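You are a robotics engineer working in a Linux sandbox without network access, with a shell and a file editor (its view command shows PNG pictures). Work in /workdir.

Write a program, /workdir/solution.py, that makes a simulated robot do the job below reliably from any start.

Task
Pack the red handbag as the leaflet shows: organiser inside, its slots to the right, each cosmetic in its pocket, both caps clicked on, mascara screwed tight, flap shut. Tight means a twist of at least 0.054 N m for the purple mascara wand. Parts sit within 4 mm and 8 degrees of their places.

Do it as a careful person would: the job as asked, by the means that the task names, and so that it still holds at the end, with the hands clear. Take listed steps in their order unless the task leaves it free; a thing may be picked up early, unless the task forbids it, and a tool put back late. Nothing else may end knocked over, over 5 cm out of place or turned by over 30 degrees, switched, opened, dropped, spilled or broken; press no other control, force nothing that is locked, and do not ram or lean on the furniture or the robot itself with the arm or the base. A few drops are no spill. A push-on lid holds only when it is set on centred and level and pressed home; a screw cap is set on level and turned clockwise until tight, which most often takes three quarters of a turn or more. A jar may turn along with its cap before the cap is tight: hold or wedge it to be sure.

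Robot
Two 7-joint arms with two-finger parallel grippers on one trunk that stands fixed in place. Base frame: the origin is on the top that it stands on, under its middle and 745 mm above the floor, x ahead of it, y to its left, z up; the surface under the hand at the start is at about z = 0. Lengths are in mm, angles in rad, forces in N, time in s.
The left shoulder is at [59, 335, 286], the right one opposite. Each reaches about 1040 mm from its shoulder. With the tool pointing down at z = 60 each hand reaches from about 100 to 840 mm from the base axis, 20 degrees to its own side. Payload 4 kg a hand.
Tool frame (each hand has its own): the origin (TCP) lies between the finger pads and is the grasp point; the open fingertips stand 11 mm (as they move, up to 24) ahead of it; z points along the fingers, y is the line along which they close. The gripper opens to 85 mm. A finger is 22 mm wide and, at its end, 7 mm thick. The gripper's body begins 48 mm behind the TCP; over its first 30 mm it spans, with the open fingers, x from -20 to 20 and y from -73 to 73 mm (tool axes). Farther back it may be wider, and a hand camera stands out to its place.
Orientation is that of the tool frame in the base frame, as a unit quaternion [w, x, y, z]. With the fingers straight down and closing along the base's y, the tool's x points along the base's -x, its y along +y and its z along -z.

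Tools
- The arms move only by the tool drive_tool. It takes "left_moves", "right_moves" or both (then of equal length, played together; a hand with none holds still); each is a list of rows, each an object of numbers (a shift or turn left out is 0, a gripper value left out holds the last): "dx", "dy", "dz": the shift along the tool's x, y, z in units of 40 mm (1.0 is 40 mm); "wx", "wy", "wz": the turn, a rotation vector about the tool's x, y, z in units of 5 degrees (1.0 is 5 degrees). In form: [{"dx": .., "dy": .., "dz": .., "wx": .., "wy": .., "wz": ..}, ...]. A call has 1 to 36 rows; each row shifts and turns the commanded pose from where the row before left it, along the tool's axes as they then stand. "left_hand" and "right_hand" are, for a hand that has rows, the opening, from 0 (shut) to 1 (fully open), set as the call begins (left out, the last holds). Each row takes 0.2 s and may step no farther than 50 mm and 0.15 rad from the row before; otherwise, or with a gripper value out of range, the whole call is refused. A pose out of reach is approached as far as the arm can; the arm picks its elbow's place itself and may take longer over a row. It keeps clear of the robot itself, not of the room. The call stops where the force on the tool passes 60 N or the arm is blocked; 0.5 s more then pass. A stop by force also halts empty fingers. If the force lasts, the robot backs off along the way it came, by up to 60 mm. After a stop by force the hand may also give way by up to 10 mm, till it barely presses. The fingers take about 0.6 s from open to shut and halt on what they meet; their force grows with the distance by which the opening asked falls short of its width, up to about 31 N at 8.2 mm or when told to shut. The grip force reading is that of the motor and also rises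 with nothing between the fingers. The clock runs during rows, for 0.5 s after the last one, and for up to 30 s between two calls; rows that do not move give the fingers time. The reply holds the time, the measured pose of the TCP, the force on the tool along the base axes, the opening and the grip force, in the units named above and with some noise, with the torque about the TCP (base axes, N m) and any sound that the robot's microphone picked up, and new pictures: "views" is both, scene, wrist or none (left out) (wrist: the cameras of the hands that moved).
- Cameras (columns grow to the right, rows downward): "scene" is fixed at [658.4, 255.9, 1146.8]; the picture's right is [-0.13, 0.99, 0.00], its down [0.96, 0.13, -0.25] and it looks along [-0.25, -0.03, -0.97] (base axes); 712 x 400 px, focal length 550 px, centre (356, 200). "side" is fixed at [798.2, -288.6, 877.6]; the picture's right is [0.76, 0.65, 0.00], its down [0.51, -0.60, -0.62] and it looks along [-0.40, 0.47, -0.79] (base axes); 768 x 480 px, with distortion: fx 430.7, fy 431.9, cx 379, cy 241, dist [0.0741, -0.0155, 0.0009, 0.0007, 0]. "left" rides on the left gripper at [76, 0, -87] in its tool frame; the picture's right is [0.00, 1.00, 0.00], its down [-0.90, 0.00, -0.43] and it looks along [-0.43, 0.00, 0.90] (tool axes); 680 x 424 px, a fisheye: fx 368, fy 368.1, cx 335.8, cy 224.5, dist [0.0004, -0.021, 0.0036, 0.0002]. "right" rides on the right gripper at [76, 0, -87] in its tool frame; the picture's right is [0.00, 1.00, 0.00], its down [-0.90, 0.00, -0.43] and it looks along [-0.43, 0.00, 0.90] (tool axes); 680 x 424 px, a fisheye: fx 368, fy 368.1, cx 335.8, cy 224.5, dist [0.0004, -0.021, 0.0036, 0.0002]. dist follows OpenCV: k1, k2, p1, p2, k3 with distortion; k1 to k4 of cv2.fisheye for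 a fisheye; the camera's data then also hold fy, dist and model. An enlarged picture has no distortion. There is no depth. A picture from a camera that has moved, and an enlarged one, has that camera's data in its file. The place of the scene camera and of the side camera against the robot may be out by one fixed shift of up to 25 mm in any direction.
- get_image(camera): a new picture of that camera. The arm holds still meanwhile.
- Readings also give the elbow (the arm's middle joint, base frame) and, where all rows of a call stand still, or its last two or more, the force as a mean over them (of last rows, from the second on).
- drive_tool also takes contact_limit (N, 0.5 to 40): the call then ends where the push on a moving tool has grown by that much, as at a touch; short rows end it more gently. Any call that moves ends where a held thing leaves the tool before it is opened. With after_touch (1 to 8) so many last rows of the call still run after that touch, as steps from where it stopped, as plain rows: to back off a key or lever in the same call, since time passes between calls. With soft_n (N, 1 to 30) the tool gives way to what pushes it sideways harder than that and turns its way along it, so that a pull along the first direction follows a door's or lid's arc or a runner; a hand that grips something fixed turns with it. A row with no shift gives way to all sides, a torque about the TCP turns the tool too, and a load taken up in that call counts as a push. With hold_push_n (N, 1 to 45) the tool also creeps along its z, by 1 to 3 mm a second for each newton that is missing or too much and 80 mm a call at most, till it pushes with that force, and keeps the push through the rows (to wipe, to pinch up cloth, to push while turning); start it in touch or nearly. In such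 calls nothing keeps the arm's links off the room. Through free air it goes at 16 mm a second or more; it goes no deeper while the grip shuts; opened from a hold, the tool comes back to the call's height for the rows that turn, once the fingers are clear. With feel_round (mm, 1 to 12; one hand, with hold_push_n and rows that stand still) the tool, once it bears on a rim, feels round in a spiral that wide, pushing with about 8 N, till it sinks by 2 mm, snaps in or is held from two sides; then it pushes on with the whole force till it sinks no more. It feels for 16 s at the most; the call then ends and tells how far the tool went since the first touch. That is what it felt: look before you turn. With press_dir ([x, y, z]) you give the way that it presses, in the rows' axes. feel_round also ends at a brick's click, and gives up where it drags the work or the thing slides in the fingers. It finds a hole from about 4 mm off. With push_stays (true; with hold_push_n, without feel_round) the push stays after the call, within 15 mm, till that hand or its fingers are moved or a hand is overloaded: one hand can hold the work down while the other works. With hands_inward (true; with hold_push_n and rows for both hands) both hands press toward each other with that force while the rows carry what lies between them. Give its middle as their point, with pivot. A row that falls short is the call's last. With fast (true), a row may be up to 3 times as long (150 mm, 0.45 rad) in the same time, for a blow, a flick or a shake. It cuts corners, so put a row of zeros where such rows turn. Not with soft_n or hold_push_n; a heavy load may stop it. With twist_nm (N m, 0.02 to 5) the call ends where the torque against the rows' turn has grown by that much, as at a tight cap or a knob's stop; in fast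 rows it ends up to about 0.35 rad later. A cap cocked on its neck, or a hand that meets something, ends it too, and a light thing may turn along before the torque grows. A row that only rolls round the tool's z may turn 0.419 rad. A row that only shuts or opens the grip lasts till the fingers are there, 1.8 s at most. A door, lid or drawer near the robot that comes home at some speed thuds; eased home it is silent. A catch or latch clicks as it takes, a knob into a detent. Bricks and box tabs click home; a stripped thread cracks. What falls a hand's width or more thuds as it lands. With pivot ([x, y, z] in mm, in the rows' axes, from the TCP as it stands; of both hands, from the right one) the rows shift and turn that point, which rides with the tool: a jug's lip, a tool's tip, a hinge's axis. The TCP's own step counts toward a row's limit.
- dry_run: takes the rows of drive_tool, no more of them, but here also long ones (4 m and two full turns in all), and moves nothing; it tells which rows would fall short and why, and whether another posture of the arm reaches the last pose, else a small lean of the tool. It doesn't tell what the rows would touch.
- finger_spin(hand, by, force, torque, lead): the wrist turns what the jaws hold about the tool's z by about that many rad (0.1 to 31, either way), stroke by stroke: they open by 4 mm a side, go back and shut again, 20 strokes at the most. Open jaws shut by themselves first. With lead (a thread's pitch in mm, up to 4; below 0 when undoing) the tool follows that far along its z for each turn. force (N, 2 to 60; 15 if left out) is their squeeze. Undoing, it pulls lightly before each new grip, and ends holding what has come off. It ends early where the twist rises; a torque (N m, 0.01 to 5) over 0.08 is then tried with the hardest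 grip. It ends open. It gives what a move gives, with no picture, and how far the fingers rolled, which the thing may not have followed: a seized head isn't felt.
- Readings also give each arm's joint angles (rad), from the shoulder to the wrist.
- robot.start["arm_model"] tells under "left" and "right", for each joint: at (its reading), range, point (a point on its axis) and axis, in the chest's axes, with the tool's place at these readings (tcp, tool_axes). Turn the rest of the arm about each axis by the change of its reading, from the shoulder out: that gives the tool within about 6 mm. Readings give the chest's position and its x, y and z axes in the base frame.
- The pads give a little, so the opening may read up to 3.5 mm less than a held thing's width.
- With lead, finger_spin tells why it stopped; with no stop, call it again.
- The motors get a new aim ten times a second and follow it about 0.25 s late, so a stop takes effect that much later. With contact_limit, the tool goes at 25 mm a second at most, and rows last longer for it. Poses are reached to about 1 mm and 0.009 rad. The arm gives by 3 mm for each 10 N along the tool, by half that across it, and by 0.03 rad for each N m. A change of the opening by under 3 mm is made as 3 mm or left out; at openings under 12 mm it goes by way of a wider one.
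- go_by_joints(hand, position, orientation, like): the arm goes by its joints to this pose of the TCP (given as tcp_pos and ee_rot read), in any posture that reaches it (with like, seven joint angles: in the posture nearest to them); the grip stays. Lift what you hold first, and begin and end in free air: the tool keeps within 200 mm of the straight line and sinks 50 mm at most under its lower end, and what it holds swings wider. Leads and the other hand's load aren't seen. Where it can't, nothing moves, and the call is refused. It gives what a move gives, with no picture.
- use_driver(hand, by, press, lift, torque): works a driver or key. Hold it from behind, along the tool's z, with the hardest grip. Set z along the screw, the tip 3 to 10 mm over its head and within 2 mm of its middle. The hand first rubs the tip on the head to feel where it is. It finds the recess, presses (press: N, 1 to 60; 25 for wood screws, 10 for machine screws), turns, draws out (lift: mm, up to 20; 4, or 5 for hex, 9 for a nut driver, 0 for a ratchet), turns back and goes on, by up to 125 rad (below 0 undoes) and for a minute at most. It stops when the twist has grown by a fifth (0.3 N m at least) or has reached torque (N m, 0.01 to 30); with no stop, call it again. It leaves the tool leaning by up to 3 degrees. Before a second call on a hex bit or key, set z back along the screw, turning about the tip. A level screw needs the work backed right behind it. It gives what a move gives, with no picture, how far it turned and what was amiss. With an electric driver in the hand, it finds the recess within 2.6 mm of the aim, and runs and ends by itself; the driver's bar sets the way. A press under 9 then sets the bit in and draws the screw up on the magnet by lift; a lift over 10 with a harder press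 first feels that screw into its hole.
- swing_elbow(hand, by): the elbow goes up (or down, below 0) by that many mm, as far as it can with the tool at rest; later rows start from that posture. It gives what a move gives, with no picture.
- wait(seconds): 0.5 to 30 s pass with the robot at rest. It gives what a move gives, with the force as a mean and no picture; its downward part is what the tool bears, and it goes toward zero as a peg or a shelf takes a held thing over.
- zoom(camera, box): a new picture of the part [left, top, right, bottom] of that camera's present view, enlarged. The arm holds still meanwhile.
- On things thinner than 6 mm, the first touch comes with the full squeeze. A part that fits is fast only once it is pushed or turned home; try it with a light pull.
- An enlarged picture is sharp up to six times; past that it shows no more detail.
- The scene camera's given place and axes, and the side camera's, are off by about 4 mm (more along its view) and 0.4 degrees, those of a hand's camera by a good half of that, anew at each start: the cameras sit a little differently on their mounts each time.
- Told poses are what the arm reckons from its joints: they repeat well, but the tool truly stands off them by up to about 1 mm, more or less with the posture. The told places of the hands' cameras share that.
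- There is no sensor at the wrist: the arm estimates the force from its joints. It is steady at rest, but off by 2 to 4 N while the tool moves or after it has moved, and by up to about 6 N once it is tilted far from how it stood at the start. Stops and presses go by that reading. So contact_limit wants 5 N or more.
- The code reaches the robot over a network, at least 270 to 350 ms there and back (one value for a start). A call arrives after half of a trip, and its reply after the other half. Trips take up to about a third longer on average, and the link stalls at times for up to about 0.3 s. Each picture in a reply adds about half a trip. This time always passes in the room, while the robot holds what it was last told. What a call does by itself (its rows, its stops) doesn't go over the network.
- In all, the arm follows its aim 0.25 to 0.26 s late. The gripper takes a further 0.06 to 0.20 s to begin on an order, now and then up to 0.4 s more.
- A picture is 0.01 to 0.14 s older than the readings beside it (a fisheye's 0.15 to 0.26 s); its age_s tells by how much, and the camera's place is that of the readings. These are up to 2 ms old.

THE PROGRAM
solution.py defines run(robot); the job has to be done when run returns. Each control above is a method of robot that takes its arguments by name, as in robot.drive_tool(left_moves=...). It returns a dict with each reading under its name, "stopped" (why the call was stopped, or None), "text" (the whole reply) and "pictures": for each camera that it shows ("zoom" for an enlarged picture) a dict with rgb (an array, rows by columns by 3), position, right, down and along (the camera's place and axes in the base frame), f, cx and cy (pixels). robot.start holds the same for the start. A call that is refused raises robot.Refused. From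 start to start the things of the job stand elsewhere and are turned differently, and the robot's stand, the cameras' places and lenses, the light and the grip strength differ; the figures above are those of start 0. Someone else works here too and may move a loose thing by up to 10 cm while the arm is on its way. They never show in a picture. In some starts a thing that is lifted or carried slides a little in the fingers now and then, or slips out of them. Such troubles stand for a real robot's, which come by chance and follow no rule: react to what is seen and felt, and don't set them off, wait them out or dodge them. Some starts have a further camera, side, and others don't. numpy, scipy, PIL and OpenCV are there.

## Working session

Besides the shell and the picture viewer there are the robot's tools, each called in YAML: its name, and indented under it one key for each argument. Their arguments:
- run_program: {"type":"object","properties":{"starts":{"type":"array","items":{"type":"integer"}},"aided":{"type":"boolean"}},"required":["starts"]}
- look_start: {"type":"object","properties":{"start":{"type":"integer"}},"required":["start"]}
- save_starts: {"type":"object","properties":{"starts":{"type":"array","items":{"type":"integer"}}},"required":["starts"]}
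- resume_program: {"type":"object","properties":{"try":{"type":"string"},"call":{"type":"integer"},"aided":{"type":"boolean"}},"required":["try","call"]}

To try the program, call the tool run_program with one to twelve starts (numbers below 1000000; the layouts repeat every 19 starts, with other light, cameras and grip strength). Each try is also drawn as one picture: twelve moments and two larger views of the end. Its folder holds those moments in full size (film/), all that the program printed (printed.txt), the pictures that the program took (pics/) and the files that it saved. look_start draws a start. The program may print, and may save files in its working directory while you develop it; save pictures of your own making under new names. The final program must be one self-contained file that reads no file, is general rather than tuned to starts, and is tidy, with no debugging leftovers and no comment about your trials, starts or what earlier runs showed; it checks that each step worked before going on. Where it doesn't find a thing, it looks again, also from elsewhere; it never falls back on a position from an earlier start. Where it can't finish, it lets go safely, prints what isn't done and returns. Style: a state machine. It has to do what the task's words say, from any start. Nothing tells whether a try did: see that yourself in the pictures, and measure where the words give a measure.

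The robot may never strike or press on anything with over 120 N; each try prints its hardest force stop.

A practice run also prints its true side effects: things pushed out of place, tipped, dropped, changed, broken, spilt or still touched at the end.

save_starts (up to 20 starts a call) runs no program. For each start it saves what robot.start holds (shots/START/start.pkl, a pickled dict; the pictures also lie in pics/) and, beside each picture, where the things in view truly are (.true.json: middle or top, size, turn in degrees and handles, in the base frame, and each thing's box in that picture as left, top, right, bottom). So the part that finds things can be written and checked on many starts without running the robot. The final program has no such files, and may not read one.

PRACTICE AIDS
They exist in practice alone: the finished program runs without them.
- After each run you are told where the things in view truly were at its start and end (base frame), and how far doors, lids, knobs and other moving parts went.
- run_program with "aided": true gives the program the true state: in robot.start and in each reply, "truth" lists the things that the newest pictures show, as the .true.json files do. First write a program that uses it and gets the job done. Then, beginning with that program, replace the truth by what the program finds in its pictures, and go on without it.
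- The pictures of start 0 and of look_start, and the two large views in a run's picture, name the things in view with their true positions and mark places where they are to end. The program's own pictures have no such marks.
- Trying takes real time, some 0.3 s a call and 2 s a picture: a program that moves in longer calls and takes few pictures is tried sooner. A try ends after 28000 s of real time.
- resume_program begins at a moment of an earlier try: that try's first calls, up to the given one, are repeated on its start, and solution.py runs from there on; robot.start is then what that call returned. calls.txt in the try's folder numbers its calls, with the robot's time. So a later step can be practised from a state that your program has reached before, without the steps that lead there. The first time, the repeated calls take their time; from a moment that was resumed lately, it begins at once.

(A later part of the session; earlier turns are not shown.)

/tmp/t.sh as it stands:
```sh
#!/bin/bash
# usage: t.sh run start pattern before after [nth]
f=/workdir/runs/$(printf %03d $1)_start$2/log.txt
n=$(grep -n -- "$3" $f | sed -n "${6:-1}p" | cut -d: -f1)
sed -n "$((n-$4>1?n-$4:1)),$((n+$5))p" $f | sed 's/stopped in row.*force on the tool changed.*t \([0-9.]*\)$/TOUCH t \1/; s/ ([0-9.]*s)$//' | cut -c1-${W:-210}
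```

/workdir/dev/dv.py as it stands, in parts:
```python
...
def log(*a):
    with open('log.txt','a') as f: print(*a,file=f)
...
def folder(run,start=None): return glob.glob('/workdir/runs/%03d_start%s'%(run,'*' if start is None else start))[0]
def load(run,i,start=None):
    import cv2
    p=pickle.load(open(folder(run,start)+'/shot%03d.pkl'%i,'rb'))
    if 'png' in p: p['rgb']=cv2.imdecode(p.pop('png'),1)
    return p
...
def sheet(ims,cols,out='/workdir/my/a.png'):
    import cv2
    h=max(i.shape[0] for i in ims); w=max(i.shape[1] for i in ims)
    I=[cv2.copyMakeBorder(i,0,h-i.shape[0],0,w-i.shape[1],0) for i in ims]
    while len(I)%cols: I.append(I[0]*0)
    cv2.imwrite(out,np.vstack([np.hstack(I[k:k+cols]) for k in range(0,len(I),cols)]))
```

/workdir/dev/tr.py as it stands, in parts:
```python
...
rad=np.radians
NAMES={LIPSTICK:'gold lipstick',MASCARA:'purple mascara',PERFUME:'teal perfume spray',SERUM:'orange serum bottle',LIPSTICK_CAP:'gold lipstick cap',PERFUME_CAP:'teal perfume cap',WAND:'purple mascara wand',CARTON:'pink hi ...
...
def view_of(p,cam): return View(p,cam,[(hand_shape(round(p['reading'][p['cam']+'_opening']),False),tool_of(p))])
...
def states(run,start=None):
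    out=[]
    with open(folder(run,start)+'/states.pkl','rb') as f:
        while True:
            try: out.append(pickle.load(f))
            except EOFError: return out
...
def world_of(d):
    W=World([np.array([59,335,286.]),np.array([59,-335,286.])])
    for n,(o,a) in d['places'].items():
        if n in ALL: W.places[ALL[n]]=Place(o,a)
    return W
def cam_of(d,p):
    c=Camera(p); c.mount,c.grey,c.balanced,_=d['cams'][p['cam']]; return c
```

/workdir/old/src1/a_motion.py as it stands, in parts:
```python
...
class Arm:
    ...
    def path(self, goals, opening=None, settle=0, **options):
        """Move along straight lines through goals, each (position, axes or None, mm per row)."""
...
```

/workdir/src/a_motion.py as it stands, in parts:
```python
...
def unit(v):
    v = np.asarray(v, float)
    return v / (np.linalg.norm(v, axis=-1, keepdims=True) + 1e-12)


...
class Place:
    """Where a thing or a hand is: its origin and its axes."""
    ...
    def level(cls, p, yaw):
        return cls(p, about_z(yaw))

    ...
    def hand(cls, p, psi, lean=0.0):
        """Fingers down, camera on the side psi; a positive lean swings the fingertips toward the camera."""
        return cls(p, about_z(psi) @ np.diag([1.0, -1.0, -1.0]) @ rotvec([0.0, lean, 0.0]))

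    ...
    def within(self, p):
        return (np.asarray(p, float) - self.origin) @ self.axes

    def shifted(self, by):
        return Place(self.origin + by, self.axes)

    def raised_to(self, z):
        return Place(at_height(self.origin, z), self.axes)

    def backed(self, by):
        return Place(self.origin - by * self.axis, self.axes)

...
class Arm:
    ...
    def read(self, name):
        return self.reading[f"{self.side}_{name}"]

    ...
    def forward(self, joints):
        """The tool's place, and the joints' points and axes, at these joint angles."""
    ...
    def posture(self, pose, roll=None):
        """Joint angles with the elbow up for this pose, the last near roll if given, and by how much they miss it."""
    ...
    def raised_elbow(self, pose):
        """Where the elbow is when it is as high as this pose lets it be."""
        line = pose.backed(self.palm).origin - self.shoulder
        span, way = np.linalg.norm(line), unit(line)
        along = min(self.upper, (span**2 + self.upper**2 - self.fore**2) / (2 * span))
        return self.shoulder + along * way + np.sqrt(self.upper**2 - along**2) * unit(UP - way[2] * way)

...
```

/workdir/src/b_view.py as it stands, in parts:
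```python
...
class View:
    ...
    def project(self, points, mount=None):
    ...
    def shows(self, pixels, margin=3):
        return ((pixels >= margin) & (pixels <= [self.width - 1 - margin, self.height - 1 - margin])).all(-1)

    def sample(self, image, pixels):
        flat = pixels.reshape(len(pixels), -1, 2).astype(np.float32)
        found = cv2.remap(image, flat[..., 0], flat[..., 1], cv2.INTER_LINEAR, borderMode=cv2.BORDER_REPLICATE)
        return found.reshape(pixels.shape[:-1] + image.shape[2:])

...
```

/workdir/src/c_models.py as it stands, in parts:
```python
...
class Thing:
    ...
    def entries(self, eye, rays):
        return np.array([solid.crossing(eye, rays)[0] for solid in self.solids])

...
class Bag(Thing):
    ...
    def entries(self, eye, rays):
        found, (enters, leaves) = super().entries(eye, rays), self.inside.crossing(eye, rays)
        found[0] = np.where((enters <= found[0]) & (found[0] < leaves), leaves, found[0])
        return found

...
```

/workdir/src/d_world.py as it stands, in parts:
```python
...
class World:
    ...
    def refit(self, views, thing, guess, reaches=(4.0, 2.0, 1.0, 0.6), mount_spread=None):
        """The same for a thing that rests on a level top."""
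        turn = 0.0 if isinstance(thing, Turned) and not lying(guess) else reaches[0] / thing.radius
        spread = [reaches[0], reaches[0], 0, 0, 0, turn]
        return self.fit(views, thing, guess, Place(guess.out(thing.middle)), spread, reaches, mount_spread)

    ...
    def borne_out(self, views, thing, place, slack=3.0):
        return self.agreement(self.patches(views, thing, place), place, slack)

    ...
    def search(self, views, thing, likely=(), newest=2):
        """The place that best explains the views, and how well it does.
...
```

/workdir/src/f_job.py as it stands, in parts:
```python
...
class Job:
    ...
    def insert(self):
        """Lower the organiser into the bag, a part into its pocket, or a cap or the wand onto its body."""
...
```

```bash
cd /workdir; grep -H "NEAR\|SLID\|ELBOW\|BEHIND" runs/036_*/log.txt | sed 's/runs.036_//; s/log.txt//; s/  */ /g' | cut -c1-150 | awk '{k=$1" "$2" "$3; if(c[k]++<2) print}' | head -40; W=180 /tmp/t.sh 36 47 "== SHUT" 3 22; echo; W=250 /tmp/t.sh 36 42 "TROUBLE" 8 4;  W=250 /tmp/t.sh 36 42 "TROUBLE" 7 8 2
```

```text
start27/: NEAR flap 8
start27/: NEAR flap -0
start27/: NEAR handbag -2
start33/: hold organiser shift [0.2 0.1 3.3] turn [-0.2 0. -0.1] share 0.97 agree 0.93 SLID true-old(tool) [0.7 1.3 3.3] tilt 0 ov005 (0.2s)
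start33/: NEAR flap 8
start33/: NEAR flap 1
start33/: hold blusher compact shift [ 0.1 -0.5 5. ] turn [0. 0.1 0.1] share 0.74 agree 0.10 SLID true-old(tool) [1.5 0.4 4.2] tilt 0 ov053 (0.2s)
start33/: NEAR handbag -2
start38/: BEHIND 129
start38/: NEAR flap 7
start38/: NEAR flap 0
start38/: BEHIND 128
start38/: NEAR handbag -2
start42/: BEHIND 121
start42/: NEAR flap 8
start42/: NEAR flap 1
start42/: ELBOW sim [267. 287. 649.] [ 0.23 0.53 -0.15 1.93 -1.3 0.55 2.04] real [-0.147, 0.644, -0.709, 1.915, -0.808, 0.276, 1.656]
start42/: NEAR handbag -2
start47/: ELBOW sim [169. 315. 692.] [ 0.22 0.28 -1.11 1.65 0.56 1.31 -1.4 ] real [-1.096, -0.702, -1.312, 1.653, -0.627, 1.382, -0.197]
start47/: BEHIND 127
start47/: BEHIND 121
start47/: NEAR flap 8
start47/: NEAR flap 0
start47/: ELBOW sim [237. 69. 565.] [-2.22 -0.84 -2.87 1.29 -0.23 1.04 0.77] real [-2.094, -0.881, -2.615, 1.286, -0.449, 1.091, 0.902]
start47/: BEHIND 128
start47/: BEHIND 128
start47/: BEHIND 126
start47/: BEHIND 127
start47/: BEHIND 167
start47/: BEHIND 140
start49/: BEHIND 138
start49/: NEAR flap 8
start49/: NEAR flap -0
start49/: NEAR handbag -2
    refit organiser [315.  303.9  78. ] -2.0 share 0.94 moved [-0.   0.1  0. ] TRUE [315.0, 305.0, 78.0] 88.0 t0 ov075
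    borne_out organiser 0.65
== CHOOSE serum call 376 t 710.3
== SHUT None call 376 t 710.3
!! TROUBLE the left elbow has no room
== RECOVER None call 376 t 710.3
== LATCH None call 376 t 710.3
!! TROUBLE the left elbow has no room
== RECOVER None call 376 t 710.3
!! TROUBLE the left elbow has no room
== RECOVER None call 376 t 710.3
!! TROUBLE the left elbow has no room
== RECOVER None call 376 t 710.3
!! TROUBLE the left elbow has no room
== RECOVER None call 376 t 710.3
!! TROUBLE the left elbow has no room
== RECOVER None call 376 t 710.3
!! TROUBLE the left elbow has no room
== RECOVER None call 376 t 710.3
!! TROUBLE the left elbow has no room
== LEAVE None call 376 t 710.3
END t 710.3 calls 376 cpu 43

== GRASP lipstick call 97 t 206.8
    plan lipstick left cost 2.30 direct False tcp [532.  51.  28.] psi -3 axis [-0.47  0.03 -0.88] open 33 out 1 landing lipstick [265.1  50.9  57.5] 178.1
 #98 drive l 3  [369.8, 39.8, 189.6] F [-2.4, 2.6, -3.2] op 85.1 E [80, 77, 622]   t 213.9
 #99 swing l 0 {'by': 300.0} [369.7, 40.0, 190.0] F [-2.3, -0.6, -5.5] op 85.1 E [129, 109, 637]  left hand out of reach, approached as far as the arm can: row 1 t 215.8
 #100 drive l 5  [369.3, 40.2, 360.2] F [-1.4, 1.2, -3.6] op 85.1 E [112, 166, 670]   t 217.7
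 #101 go_by l 0  [562.6, 50.5, 190.1] F [-1.4, 0.3, -0.2] op 85.1 E [427, 198, 445]   t 223.1
 #102 drive l 2 {'left_hand': 0.39} [564.5, 51.6, 191.8] F [-1.7, 1.1, -3.5] op 32.3 E [430, 204, 442]   t 225.3
 #103 drive l 4  [564.5, 51.5, 191.9] F [-1.9, 0.9, -3.5] op 32.3 E [430, 204, 443]  left hand out of reach, approached as far as the arm can: row 1 (row 1: joint 6 at its end (1 is at the shoulder); short by 35.0 mm and 0.052 rad) t 226.5
!! TROUBLE the left hand was held up on its way
== RECOVER lipstick call 103 t 226.5
== FIND lipstick call 103 t 226.5
 #104 drive l 9 {'left_hand': 1.0} [462.1, 56.6, 334.5] F [-2.5, 1.6, -2.8] op 84.8 E [171, 301, 691]   t 229.5
 #105 shot 25 left 
    plan lipstick left cost 2.30 direct False tcp [532.  51.  28.] psi -3 axis [-0.47  0.02 -0.88] open 33 out 1 landing lipstick [265.1  50.9  57.5] 178.1
 #113 drive l 3  [375.0, 75.9, 190.0] F [-0.2, 3.4, -2.9] op 84.8 E [196, 417, 675]   t 249.3
 #114 swing l 0 {'by': 300.0} [374.5, 75.6, 190.1] F [1.5, 1.5, -2.4] op 84.8 E [146, 339, 698]  left hand out of reach, approached as far as the arm can: row 1 t 253.0
 #115 drive l 5  [374.3, 76.3, 359.9] F [0.7, 3.8, -2.5] op 84.8 E [24, 335, 705]   t 254.9
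 #116 go_by l 0  [564.9, 49.9, 192.3] F [-3.8, -1.2, -3.3] op 84.8 E [425, 196, 447]   t 260.3
 #117 drive l 2 {'left_hand': 0.39} [564.8, 51.8, 191.7] F [-3.4, -0.1, -4.6] op 33.3 E [417, 181, 451]   t 262.7
 #118 drive l 4  [564.8, 51.8, 191.7] F [-3.3, 0.0, -4.6] op 33.3 E [417, 181, 451]  left hand out of reach, approached as far as the arm can: row 1 (row 1: joint 6 at its end (1 is at the shoulder); short by 35.0 mm and 0.052 rad) t 263.8
!! TROUBLE the left hand was held up on its way
== RECOVER lipstick call 118 t 263.8
== FIND lipstick call 118 t 263.8
 #119 drive l 9 {'left_hand': 1.0} [463.5, 56.9, 333.8] F [-0.9, -0.5, -4.5] op 85.1 E [137, 263, 694]   t 266.8
 #120 shot 28 left 
    search lipstick -> lipstick [546.1  51.6   9.5] LY -3 0.70 TRUE [546.0, 50.0, 9.0] 87.0 t90
 #121 drive l 7 {'left_hand': 1.0} [636.3, 65.1, 175.7] F [-0.7, 0.6, -4.6] op 85.1 E [359, 197, 551]   t 270.6
 #122 drive l 2  [636.5, 64.9, 161.9] F [-2.5, 1.4, -3.3] op 85.1 E [361, 196, 548]   t 271.9
 #123 shot 29 left 
```

```bash
cd /workdir && grep -n "compact" runs/036_start27/log.txt | sed 's/ ([0-9.]*s)$//' | cut -c1-190 | head -40;  grep -n "compact" runs/036_start49/log.txt | sed 's/ ([0-9.]*s)$//' | cut -c1-190 | head -20
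```

```text
21:    borne_out blusher compact 0.00
25:    search blusher compact -> blusher compact [  97.5 -431.7   22. ] LY 58 0.65 TRUE [314.0, 612.0, 40.0] 86.0 t0
399:== FIND blusher compact call 248 t 479.8
410:    search blusher compact -> blusher compact [  86.9 -465.3   30. ] 35.3 0.23 TRUE [314.0, 612.0, 40.0] 86.0 t0
411:!! TROUBLE the blusher compact is not where it seemed to be
412:== RECOVER blusher compact call 258 t 509.0
413:== FIND blusher compact call 258 t 509.0
416:    search blusher compact -> blusher compact [315.2 614.3  40. ] -4.0 0.08 TRUE [314.0, 612.0, 40.0] 86.0 t0
422:    search blusher compact -> blusher compact [792.3 291.8  30. ] 83.1 0.60 TRUE [314.0, 612.0, 40.0] 86.0 t0
430:    search blusher compact -> blusher compact [315.2 614.3  40. ] -4.0 0.08 TRUE [314.0, 612.0, 40.0] 86.0 t0
431:!! TROUBLE the blusher compact is not where it seemed to be
432:== RECOVER blusher compact call 272 t 544.6
434:== FIND blusher compact call 273 t 547.1
437:    search blusher compact -> blusher compact [324.3 522.   52. ] 31.4 0.32 TRUE [314.0, 612.0, 40.0] 86.0 t0
440:    search blusher compact -> blusher compact [316.9 615.4  40. ] -4.8 0.76 TRUE [314.0, 612.0, 40.0] 86.0 t0
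441:    search blusher compact -> None 0.00 TRUE [314.0, 612.0, 40.0] 86.0 t0
442:== GRASP blusher compact call 277 t 552.3
443:    plan blusher compact left cost 0.24 direct True tcp [316. 610.  78.] psi -95 axis [ 0.  0. -1.] open 58 out 1 landing None
448:    refit blusher compact [313.9 613.7  40. ] -4.3 share 0.84 moved [-3.  -1.6  0. ] TRUE [314.0, 612.0, 40.0] 86.0 t0 ov049
449:    borne_out blusher compact 0.50
454:== INSERT blusher compact call 285 t 574.1
459:    hold blusher compact shift [-0.4  0.1 -0. ] turn [-0.  -0.1 -0.2] share 0.82 agree 0.20  true-old(tool) [ 1.2 -0.8  0.1] tilt 0 ov050
465:    hold blusher compact shift [0.2 0.  0.1] turn [ 0.  -0.1 -0.1] share 0.84 agree 0.13  true-old(tool) [ 2.   0.1 -0. ] tilt 0 ov052
475:== CHECK blusher compact call 296 t 590.0
481:    borne_out blusher compact 0.31
487:== CHOOSE blusher compact call 303 t 601.5
22:    borne_out blusher compact 0.00
27:    search blusher compact -> blusher compact [  94.6 -426.3   30. ] 54.1 0.57 TRUE [307.0, 606.0, 40.0] 86.0 t0
410:== FIND blusher compact call 255 t 503.7
418:    search blusher compact -> blusher compact [ 147.8 -462.3   30. ] 108.0 0.17 TRUE [307.0, 606.0, 40.0] 86.0 t0
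419:!! TROUBLE the blusher compact is not where it seemed to be
420:== RECOVER blusher compact call 262 t 529.7
421:== FIND blusher compact call 262 t 529.7
424:    search blusher compact -> blusher compact [ 193.8 -443.4   30. ] 6.4 0.53 TRUE [307.0, 606.0, 40.0] 86.0 t0
427:    search blusher compact -> blusher compact [305.8 170.5  52. ] 1.3 0.43 TRUE [307.0, 606.0, 40.0] 86.0 t0
430:    search blusher compact -> blusher compact [308.3 196.8  28. ] LY -49 0.46 TRUE [307.0, 606.0, 40.0] 86.0 t0
433:    search blusher compact -> blusher compact [326.3 189.8  28. ] LY -9 0.49 TRUE [307.0, 606.0, 40.0] 86.0 t0
437:    search blusher compact -> blusher compact [355.8 257.4  52. ] 100.0 0.12 TRUE [307.0, 606.0, 40.0] 86.0 t0
440:    search blusher compact -> blusher compact [309.6 606.6  40. ] -3.9 0.08 TRUE [307.0, 606.0, 40.0] 86.0 t0
443:    search blusher compact -> blusher compact [307.3 608.4  40. ] -7.0 0.72 TRUE [307.0, 606.0, 40.0] 86.0 t0
444:    search blusher compact -> None 0.00 TRUE [307.0, 606.0, 40.0] 86.0 t0
445:== GRASP blusher compact call 277 t 567.4
446:    plan blusher compact left cost 0.26 direct True tcp [307. 603.  78.] psi -97 axis [ 0.  0. -1.] open 58 out 1 landing None
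453:    refit blusher compact [308.1 606.5  40. ] -5.6 share 0.92 moved [ 0.7 -1.9  0. ] TRUE [307.0, 606.0, 40.0] 86.0 t0 ov050
454:    borne_out blusher compact 0.62
459:== INSERT blusher compact call 287 t 594.5
```

```bash
cd /workdir && grep -n "BEHIND\|ELBOW" runs/036_start47/log.txt | cut -c1-60; W=150 /tmp/t.sh 36 47 "== SHUT" 22 -4 | grep -v "refit\|borne"; python3 - <<'E'
import sys; sys.path.insert(0,'/workdir/dev')
from dv import *
import cv2
d=folder(36,27)
ims=[cv2.imread(d+'/ov%03d.jpg'%i) for i in (49,50,52)]
import re
L=open(d+'/log.txt').read().split('\n')
print([l for l in L[:26] if 'shot' in l],[l for l in L[410:442] if 'shot' in l])
E
```

```text
15:    ELBOW sim [169. 315. 692.] [ 0.22  0.28 -1.11  1.65  
16:    BEHIND 127
76:    BEHIND 121
264:    ELBOW sim [237.  69. 565.] [-2.22 -0.84 -2.87  1.29 
299:    ELBOW sim [159. -14. 508.] [-1.9  -1.01 -2.92  1.26 
358:    ELBOW sim [175. 185. 664.] [-2.34 -0.45 -2.91  1.68 
451:    BEHIND 128
459:    BEHIND 128
468:    BEHIND 126
479:    BEHIND 127
481:    ELBOW sim [ -6. 667. 530.] [-1.72  0.96 -2.15  1.59 
603:    BEHIND 167
605:    BEHIND 140
 #367 drive l 4  [315.1, 337.7, 174.9] F [0.6, 0.0, 1.2] op 22.9 E [92, 348, 705]   t 695.6
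== CHECK serum call 367 t 695.6
 #368 drive l 2  [315.6, 337.7, 188.6] F [0.6, -0.2, 0.0] op 22.9 E [80, 344, 706]   t 696.9
 #369 drive l 2 {'left_hand': 1.0} [315.9, 336.1, 214.8] F [1.6, 0.1, 2.2] op 85.1 E [60, 336, 707]   t 698.6
 #370 shot 53 left 
== CENTRE serum call 370 t 698.6
 #371 drive l 5  [314.8, 335.7, 356.1] F [-0.2, -0.1, 1.4] op 85.1 E [2, 314, 702]   t 701.5
 #372 drive l 2  [314.9, 335.8, 359.9] F [-0.1, -0.4, 0.6] op 85.1 E [2, 314, 702]   t 702.7
 #373 go_by l 0  [279.4, 303.2, 358.7] F [1.4, 1.4, 2.2] op 85.1 E [-107, 359, 671]   t 707.5
 #374 drive l 2 {'left_hand': 1.0} [279.4, 304.5, 358.5] F [1.4, 0.6, 1.5] op 85.1 E [-107, 359, 671]   t 708.7
    BEHIND 167
 #375 drive l 4  [278.7, 302.9, 250.2] F [2.1, -0.1, -0.2] op 85.1 E [-79, 354, 682]   t 710.3
    BEHIND 140
 #376 shot 54 left 
[' #4 shot 0 scene ', ' #5 shot 1 side ', ' #7 shot 2 left ', ' #9 shot 3 left '] [' #260 shot 38 right ', ' #265 shot 39 right ', ' #268 shot 40 right ', ' #272 shot 41 right ', ' #275 shot 42 right ', ' #277 shot 43 right ']
```

```bash
cd /workdir && python3 - <<'E'
import sys; sys.path.insert(0,'/workdir/dev')
from dv import *
import cv2
d=folder(36,27)
ims=[cv2.imread(d+'/ov%03d.jpg'%i) for i in (49,50)]
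ims+=[np.ascontiguousarray(load(36,i,27)['rgb'][...,::-1]) for i in (2,38,42,43)]
ims=[cv2.resize(i,None,fx=min(520/i.shape[1],400/i.shape[0]),fy=min(520/i.shape[1],400/i.shape[0]),interpolation=cv2.INTER_AREA) for i in ims]
sheet(ims,3)
E
```

```text
(no output)
```

View /workdir/my/a.png

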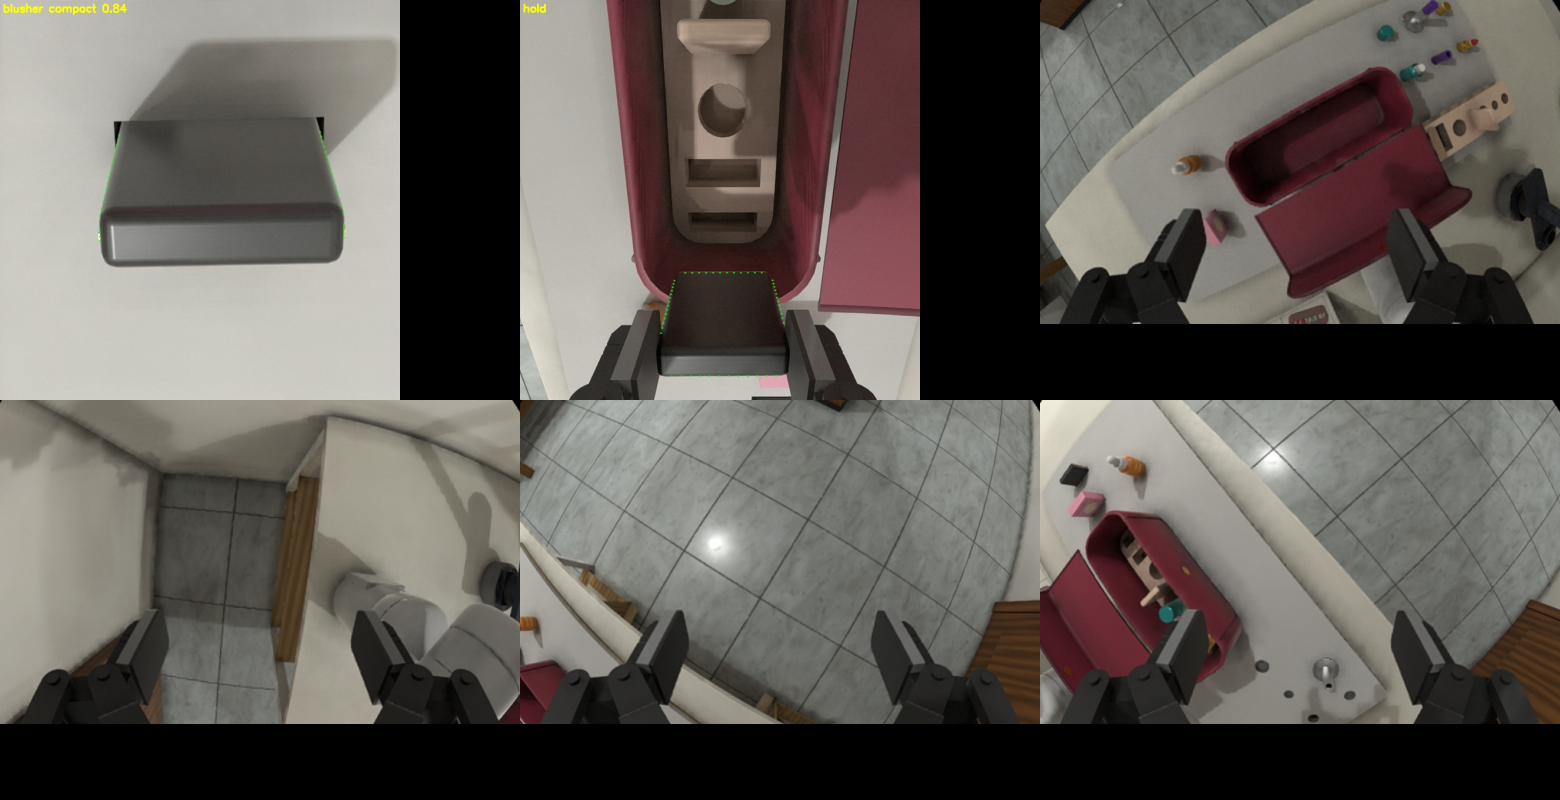

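```bash
cd /workdir && cat > /tmp/c1.py <<'E'
exec(open('/workdir/dev/tr.py').read())
import re
for d in sorted(glob.glob('runs/03[1246]_start*')):
    run,start=int(d[5:8]),int(d.split('start')[1]); L=open(d+'/log.txt').read().split('\n'); S=states(run,start)
    out=[]
    for i,l in enumerate(L):
        m=re.match(r' #(\d+) shot (\d+)',l)
        if m and i+1<len(L) and ('refit blusher' in L[i+1] or 'hold blusher' in L[i+1]):
            p=load(run,int(m[2]),start); dd=[x for x in S if x['call']<=int(m[1])][-1]
            v=view_of(p,cam_of(dd,p)); T={t['name']:t for t in p['truth']}; t=T.get(NAMES[COMPACT])
            if not t or t['tilt']>5: continue
            pl=Place.level([*t['centre'][:2],t['foot_top_z'][0]],rad(t['yaw']-90))
            pts=pl.out(np.array([[x,y,z] for x in range(-16,17,4) for y in (-6,6) for z in range(16,55,4)]+[[x,0,60] for x in range(-16,17,2)]))
            q=pl.within(v.eye); own=COMPACT.entries(q,unit(pl.within(pts)-q)).min(0)>np.linalg.norm(pts-v.eye,axis=1)-2
            px=v.project(pts[own]); px=px[v.shows(px)]
            hsv=cv2.cvtColor((v.sample(v.rgb,px[:,None])/v.camera.grey).astype(np.float32),cv2.COLOR_RGB2HSV)[:,0]
            b=re.search(r'(share [\d.]+)',L[i+1])[1]+(' '+L[i+2].split('compact')[1][:5] if 'refit' in L[i+1] else '')
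            out.append('%s s%.2f/%.2f v%.2f/%.2f'%(b[6:],*np.percentile(hsv[:,1],[50,90]),*np.percentile(hsv[:,2],[50,90])))
    print(d[5:],' | '.join(out[:3]))
E
python3 /tmp/c1.py
```

```text
031_start1 0.84  0.63 s0.03/0.07 v0.39/0.61 | 0.66 s0.26/0.31 v0.26/0.55 | 0.93 s0.30/0.34 v0.37/1.05
031_start10 
031_start5 0.87  0.58 s0.03/0.06 v0.42/0.57 | 0.88 s0.29/0.36 v0.24/0.50 | 0.94 s0.33/0.37 v0.30/0.90
032_start10 0.87  0.69 s0.03/0.07 v0.35/0.49 | 0.98 s0.31/0.41 v0.19/0.41 | 0.94 s0.33/0.37 v0.32/0.88
032_start12 0.84  0.72 s0.03/0.07 v0.32/0.45 | 0.78 s0.25/0.29 v0.27/0.50 | 0.83 s0.24/0.27 v0.45/1.00
032_start13 0.84  0.58 s0.02/0.06 v0.41/0.56 | 0.75 s0.25/0.32 v0.22/0.47 | 0.93 s0.30/0.33 v0.36/0.96
032_start15 
032_start18 
032_start7 
034_start15 0.87  0.60 s0.03/0.05 v0.40/0.55 | 0.74 s0.28/0.35 v0.24/0.50 | 0.90 s0.31/0.34 v0.33/0.92
034_start18 
034_start2 0.84  0.67 s0.04/0.06 v0.31/0.48 | 0.79 s0.36/0.44 v0.17/0.39 | 0.96 s0.36/0.41 v0.30/0.84
034_start3 0.84  0.67 s0.04/0.06 v0.38/0.54 | 0.84  0.65 s0.04/0.07 v0.38/0.56 | 0.86 s0.30/0.40 v0.22/0.49
034_start6 0.87  0.69 s0.03/0.07 v0.34/0.51 | 0.78 s0.29/0.38 v0.18/0.43 | 1.00 s0.30/0.35 v0.30/0.92
034_start7 0.84  0.67 s0.04/0.06 v0.35/0.54 | 0.77 s0.30/0.38 v0.19/0.42 | 0.96 s0.31/0.35 v0.32/0.92
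036_start27 0.84  0.50 s0.03/0.06 v0.44/0.64 | 0.82 s0.29/0.38 v0.22/0.56 | 0.84 s0.33/0.38 v0.33/1.01
036_start33 0.92  0.45 s0.02/0.06 v0.45/0.61 | 0.62 s0.27/0.34 v0.26/0.49 | 0.74 s0.25/0.32 v0.49/1.01
036_start38 0.82  0.64 s0.02/0.05 v0.33/0.54 | 0.92 s0.25/0.30 v0.25/0.51 | 0.94 s0.24/0.27 v0.45/1.00
036_start42 0.92  0.66 s0.02/0.06 v0.29/0.58 | 0.74 s0.25/0.30 v0.25/0.50 | 0.81 s0.26/0.28 v0.37/0.86
036_start47 0.87  0.66 s0.04/0.07 v0.26/0.49 | 0.78 s0.33/0.45 v0.20/0.43 | 0.96 s0.26/0.29 v0.43/0.91
036_start49 0.92  0.62 s0.03/0.08 v0.37/0.61 | 0.73 s0.28/0.36 v0.20/0.53 | 0.82 s0.32/0.36 v0.29/0.94
```

```bash
cd /workdir && cat > /tmp/c2.py <<'E'
exec(open('/workdir/dev/tr.py').read())
import re
for d in sorted(glob.glob('runs/03[246]_start*')):
    run,start=int(d[5:8]),int(d.split('start')[1]); L=open(d+'/log.txt').read().split('\n'); S=states(run,start)
    for i,l in enumerate(L):
        m=re.match(r' #(\d+) shot (\d+)',l)
        if m and i+1<len(L) and ('refit blusher' in L[i+1]):
            p=load(run,int(m[2]),start); dd=[x for x in S if x['call']<=int(m[1])][-1]; W=world_of(dd)
            v=view_of(p,cam_of(dd,p)); pl=W.refit([v],COMPACT,W.places[COMPACT],(6,3,1.5,.7))[0]; o=[]
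            p0=load(run,2,start); v0=view_of(p0,cam_of(dd,p0)) if p0['cam']=='left' else None
            for lim in (.45,.52,.58,.65):
                COLOURS['black']=(0,180,0,.25,0,lim); o.append(round(W.borne_out([v],COMPACT,pl),2))
            for lim in (.45,.52,.58,.65):
                COLOURS['black']=(0,180,0,.25,0,lim); o.append(v0 and round(W.borne_out([v0],COMPACT,pl),2))
            print(d[5:],*o); break
E
python3 /tmp/c2.py
```

```text
032_start10 0.69 0.7 0.68 0.68 0.86 0.86 0.84 0.82
032_start12 0.72 0.68 0.69 0.69 0.0 0.0 0.0 0.0
032_start13 0.58 0.69 0.68 0.69 0.84 0.83 0.8 0.77
034_start15 0.6 0.67 0.7 0.7 0.77 0.7 0.61 0.65
034_start2 0.67 0.69 0.69 0.69 0.81 0.82 0.81 0.79
034_start3 0.67 0.7 0.71 0.7 0.9 0.85 0.83 0.81
034_start6 0.69 0.7 0.69 0.68 0.87 0.83 0.79 0.73
034_start7 0.67 0.7 0.69 0.69 0.0 0.0 0.0 0.0
036_start27 0.5 0.64 0.64 0.65 0.0 0.0 0.0 0.0
036_start33 0.45 0.66 0.69 0.71 0.48 0.65 0.7 0.78
036_start38 0.64 0.68 0.7 0.72 0.0 0.0 0.0 0.0
036_start42 0.66 0.68 0.67 0.67 0.0 0.0 0.0 0.0
036_start47 0.66 0.68 0.7 0.7 0.83 0.78 0.73 0.68
036_start49 0.62 0.64 0.63 0.62 0.0 0.0 0.0 0.0
```

```bash
cd /workdir && W=200 /tmp/t.sh 36 42 "plan lipstick left" 0 12 3 | grep -v "refit\|borne"; cat > /tmp/q3.py <<'E'
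exec(open('/workdir/dev/tr.py').read())
class R:
    start=pickle.load(open(folder(36,42)+'/start.pkl','rb')); Refused=Exception
h=Arm(R,'left'); print(h.limits[:,1])
g=Place.hand([532,51,28],rad(-3),-rad(28))
for p in (g,g.backed(70),g.backed(70).shifted(50*UP),g.backed(70).raised_to(191)):
    j,m=h.posture(p); print(p.origin,j,round(m,2),h.forward(j)[1][3],h.raised_elbow(p))
E
python3 /tmp/q3.py
```

```text
    plan lipstick left cost 2.30 direct False tcp [532.  51.  28.] psi -3 axis [-0.47  0.02 -0.88] open 33 out 1 landing lipstick [265.1  50.9  57.5] 178.1
 #128 drive l 3  [374.4, 76.9, 190.5] F [-0.9, 1.0, -6.0] op 85.1 E [163, 370, 692]   t 286.6
 #129 swing l 0 {'by': 300.0} [374.1, 76.9, 190.2] F [0.2, 3.6, -3.2] op 85.1 E [148, 344, 697]  left hand out of reach, approached as far as the arm can: row 1 t 288.4
 #130 drive l 5  [375.0, 77.1, 360.0] F [1.8, 1.6, -4.8] op 85.1 E [25, 333, 705]   t 290.3
 #131 go_by l 0  [563.8, 50.1, 190.4] F [-1.7, 1.4, -2.1] op 85.1 E [427, 198, 444]   t 295.8
 #132 drive l 2 {'left_hand': 0.39} [563.0, 50.4, 190.0] F [-0.8, 0.7, -2.0] op 32.7 E [425, 192, 444]   t 297.7
 #133 drive l 4  [565.3, 49.9, 90.0] F [-0.7, -0.6, -2.2] op 33.3 E [437, 192, 411]   t 299.6
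 #134 shot 31 left 
 #135 drive l 4  [545.3, 51.2, 55.4] F [-1.4, 0.6, -3.1] op 33.3 E [434, 198, 426]   t 302.0
 #136 drive l 9 {'contact_limit': 6.0} [530.4, 51.7, 27.9] F [-2.6, 1.5, -2.8] op 32.7 E [434, 200, 429]   t 304.7
 #137 drive l 1 {'left_hand': 0.0} [530.5, 51.6, 28.0] F [-2.3, 1.4, -2.9] op 18.5 E [434, 200, 429]   t 306.1
[3.05 2.2  3.05 2.53 3.05 2.04 3.05]
[532.  51.  28.] [ 0.43  1.22 -0.01  0.79 -0.17  1.6  -0.35] 0.0 [420.75 170.08 432.35] [417.5  166.19 429.55]
[564.82  49.28  89.81] [ 0.41  1.26 -0.01  0.48 -0.17  1.86 -0.38] 0.0 [428.99 173.54 414.48] [426.46 169.74 409.76]
[564.82  49.28 139.81] [ 0.37  1.22 -0.22  0.43  0.    1.94 -0.45] 3.1 [429.04 190.84 432.9 ] [423.36 171.14 420.28]
[564.82  49.28 191.  ] [ 0.36  1.11 -0.25  0.5   0.01  1.94 -0.47] 16.48 [414.83 201.88 472.51] [430.24 168.03 395.42]
```

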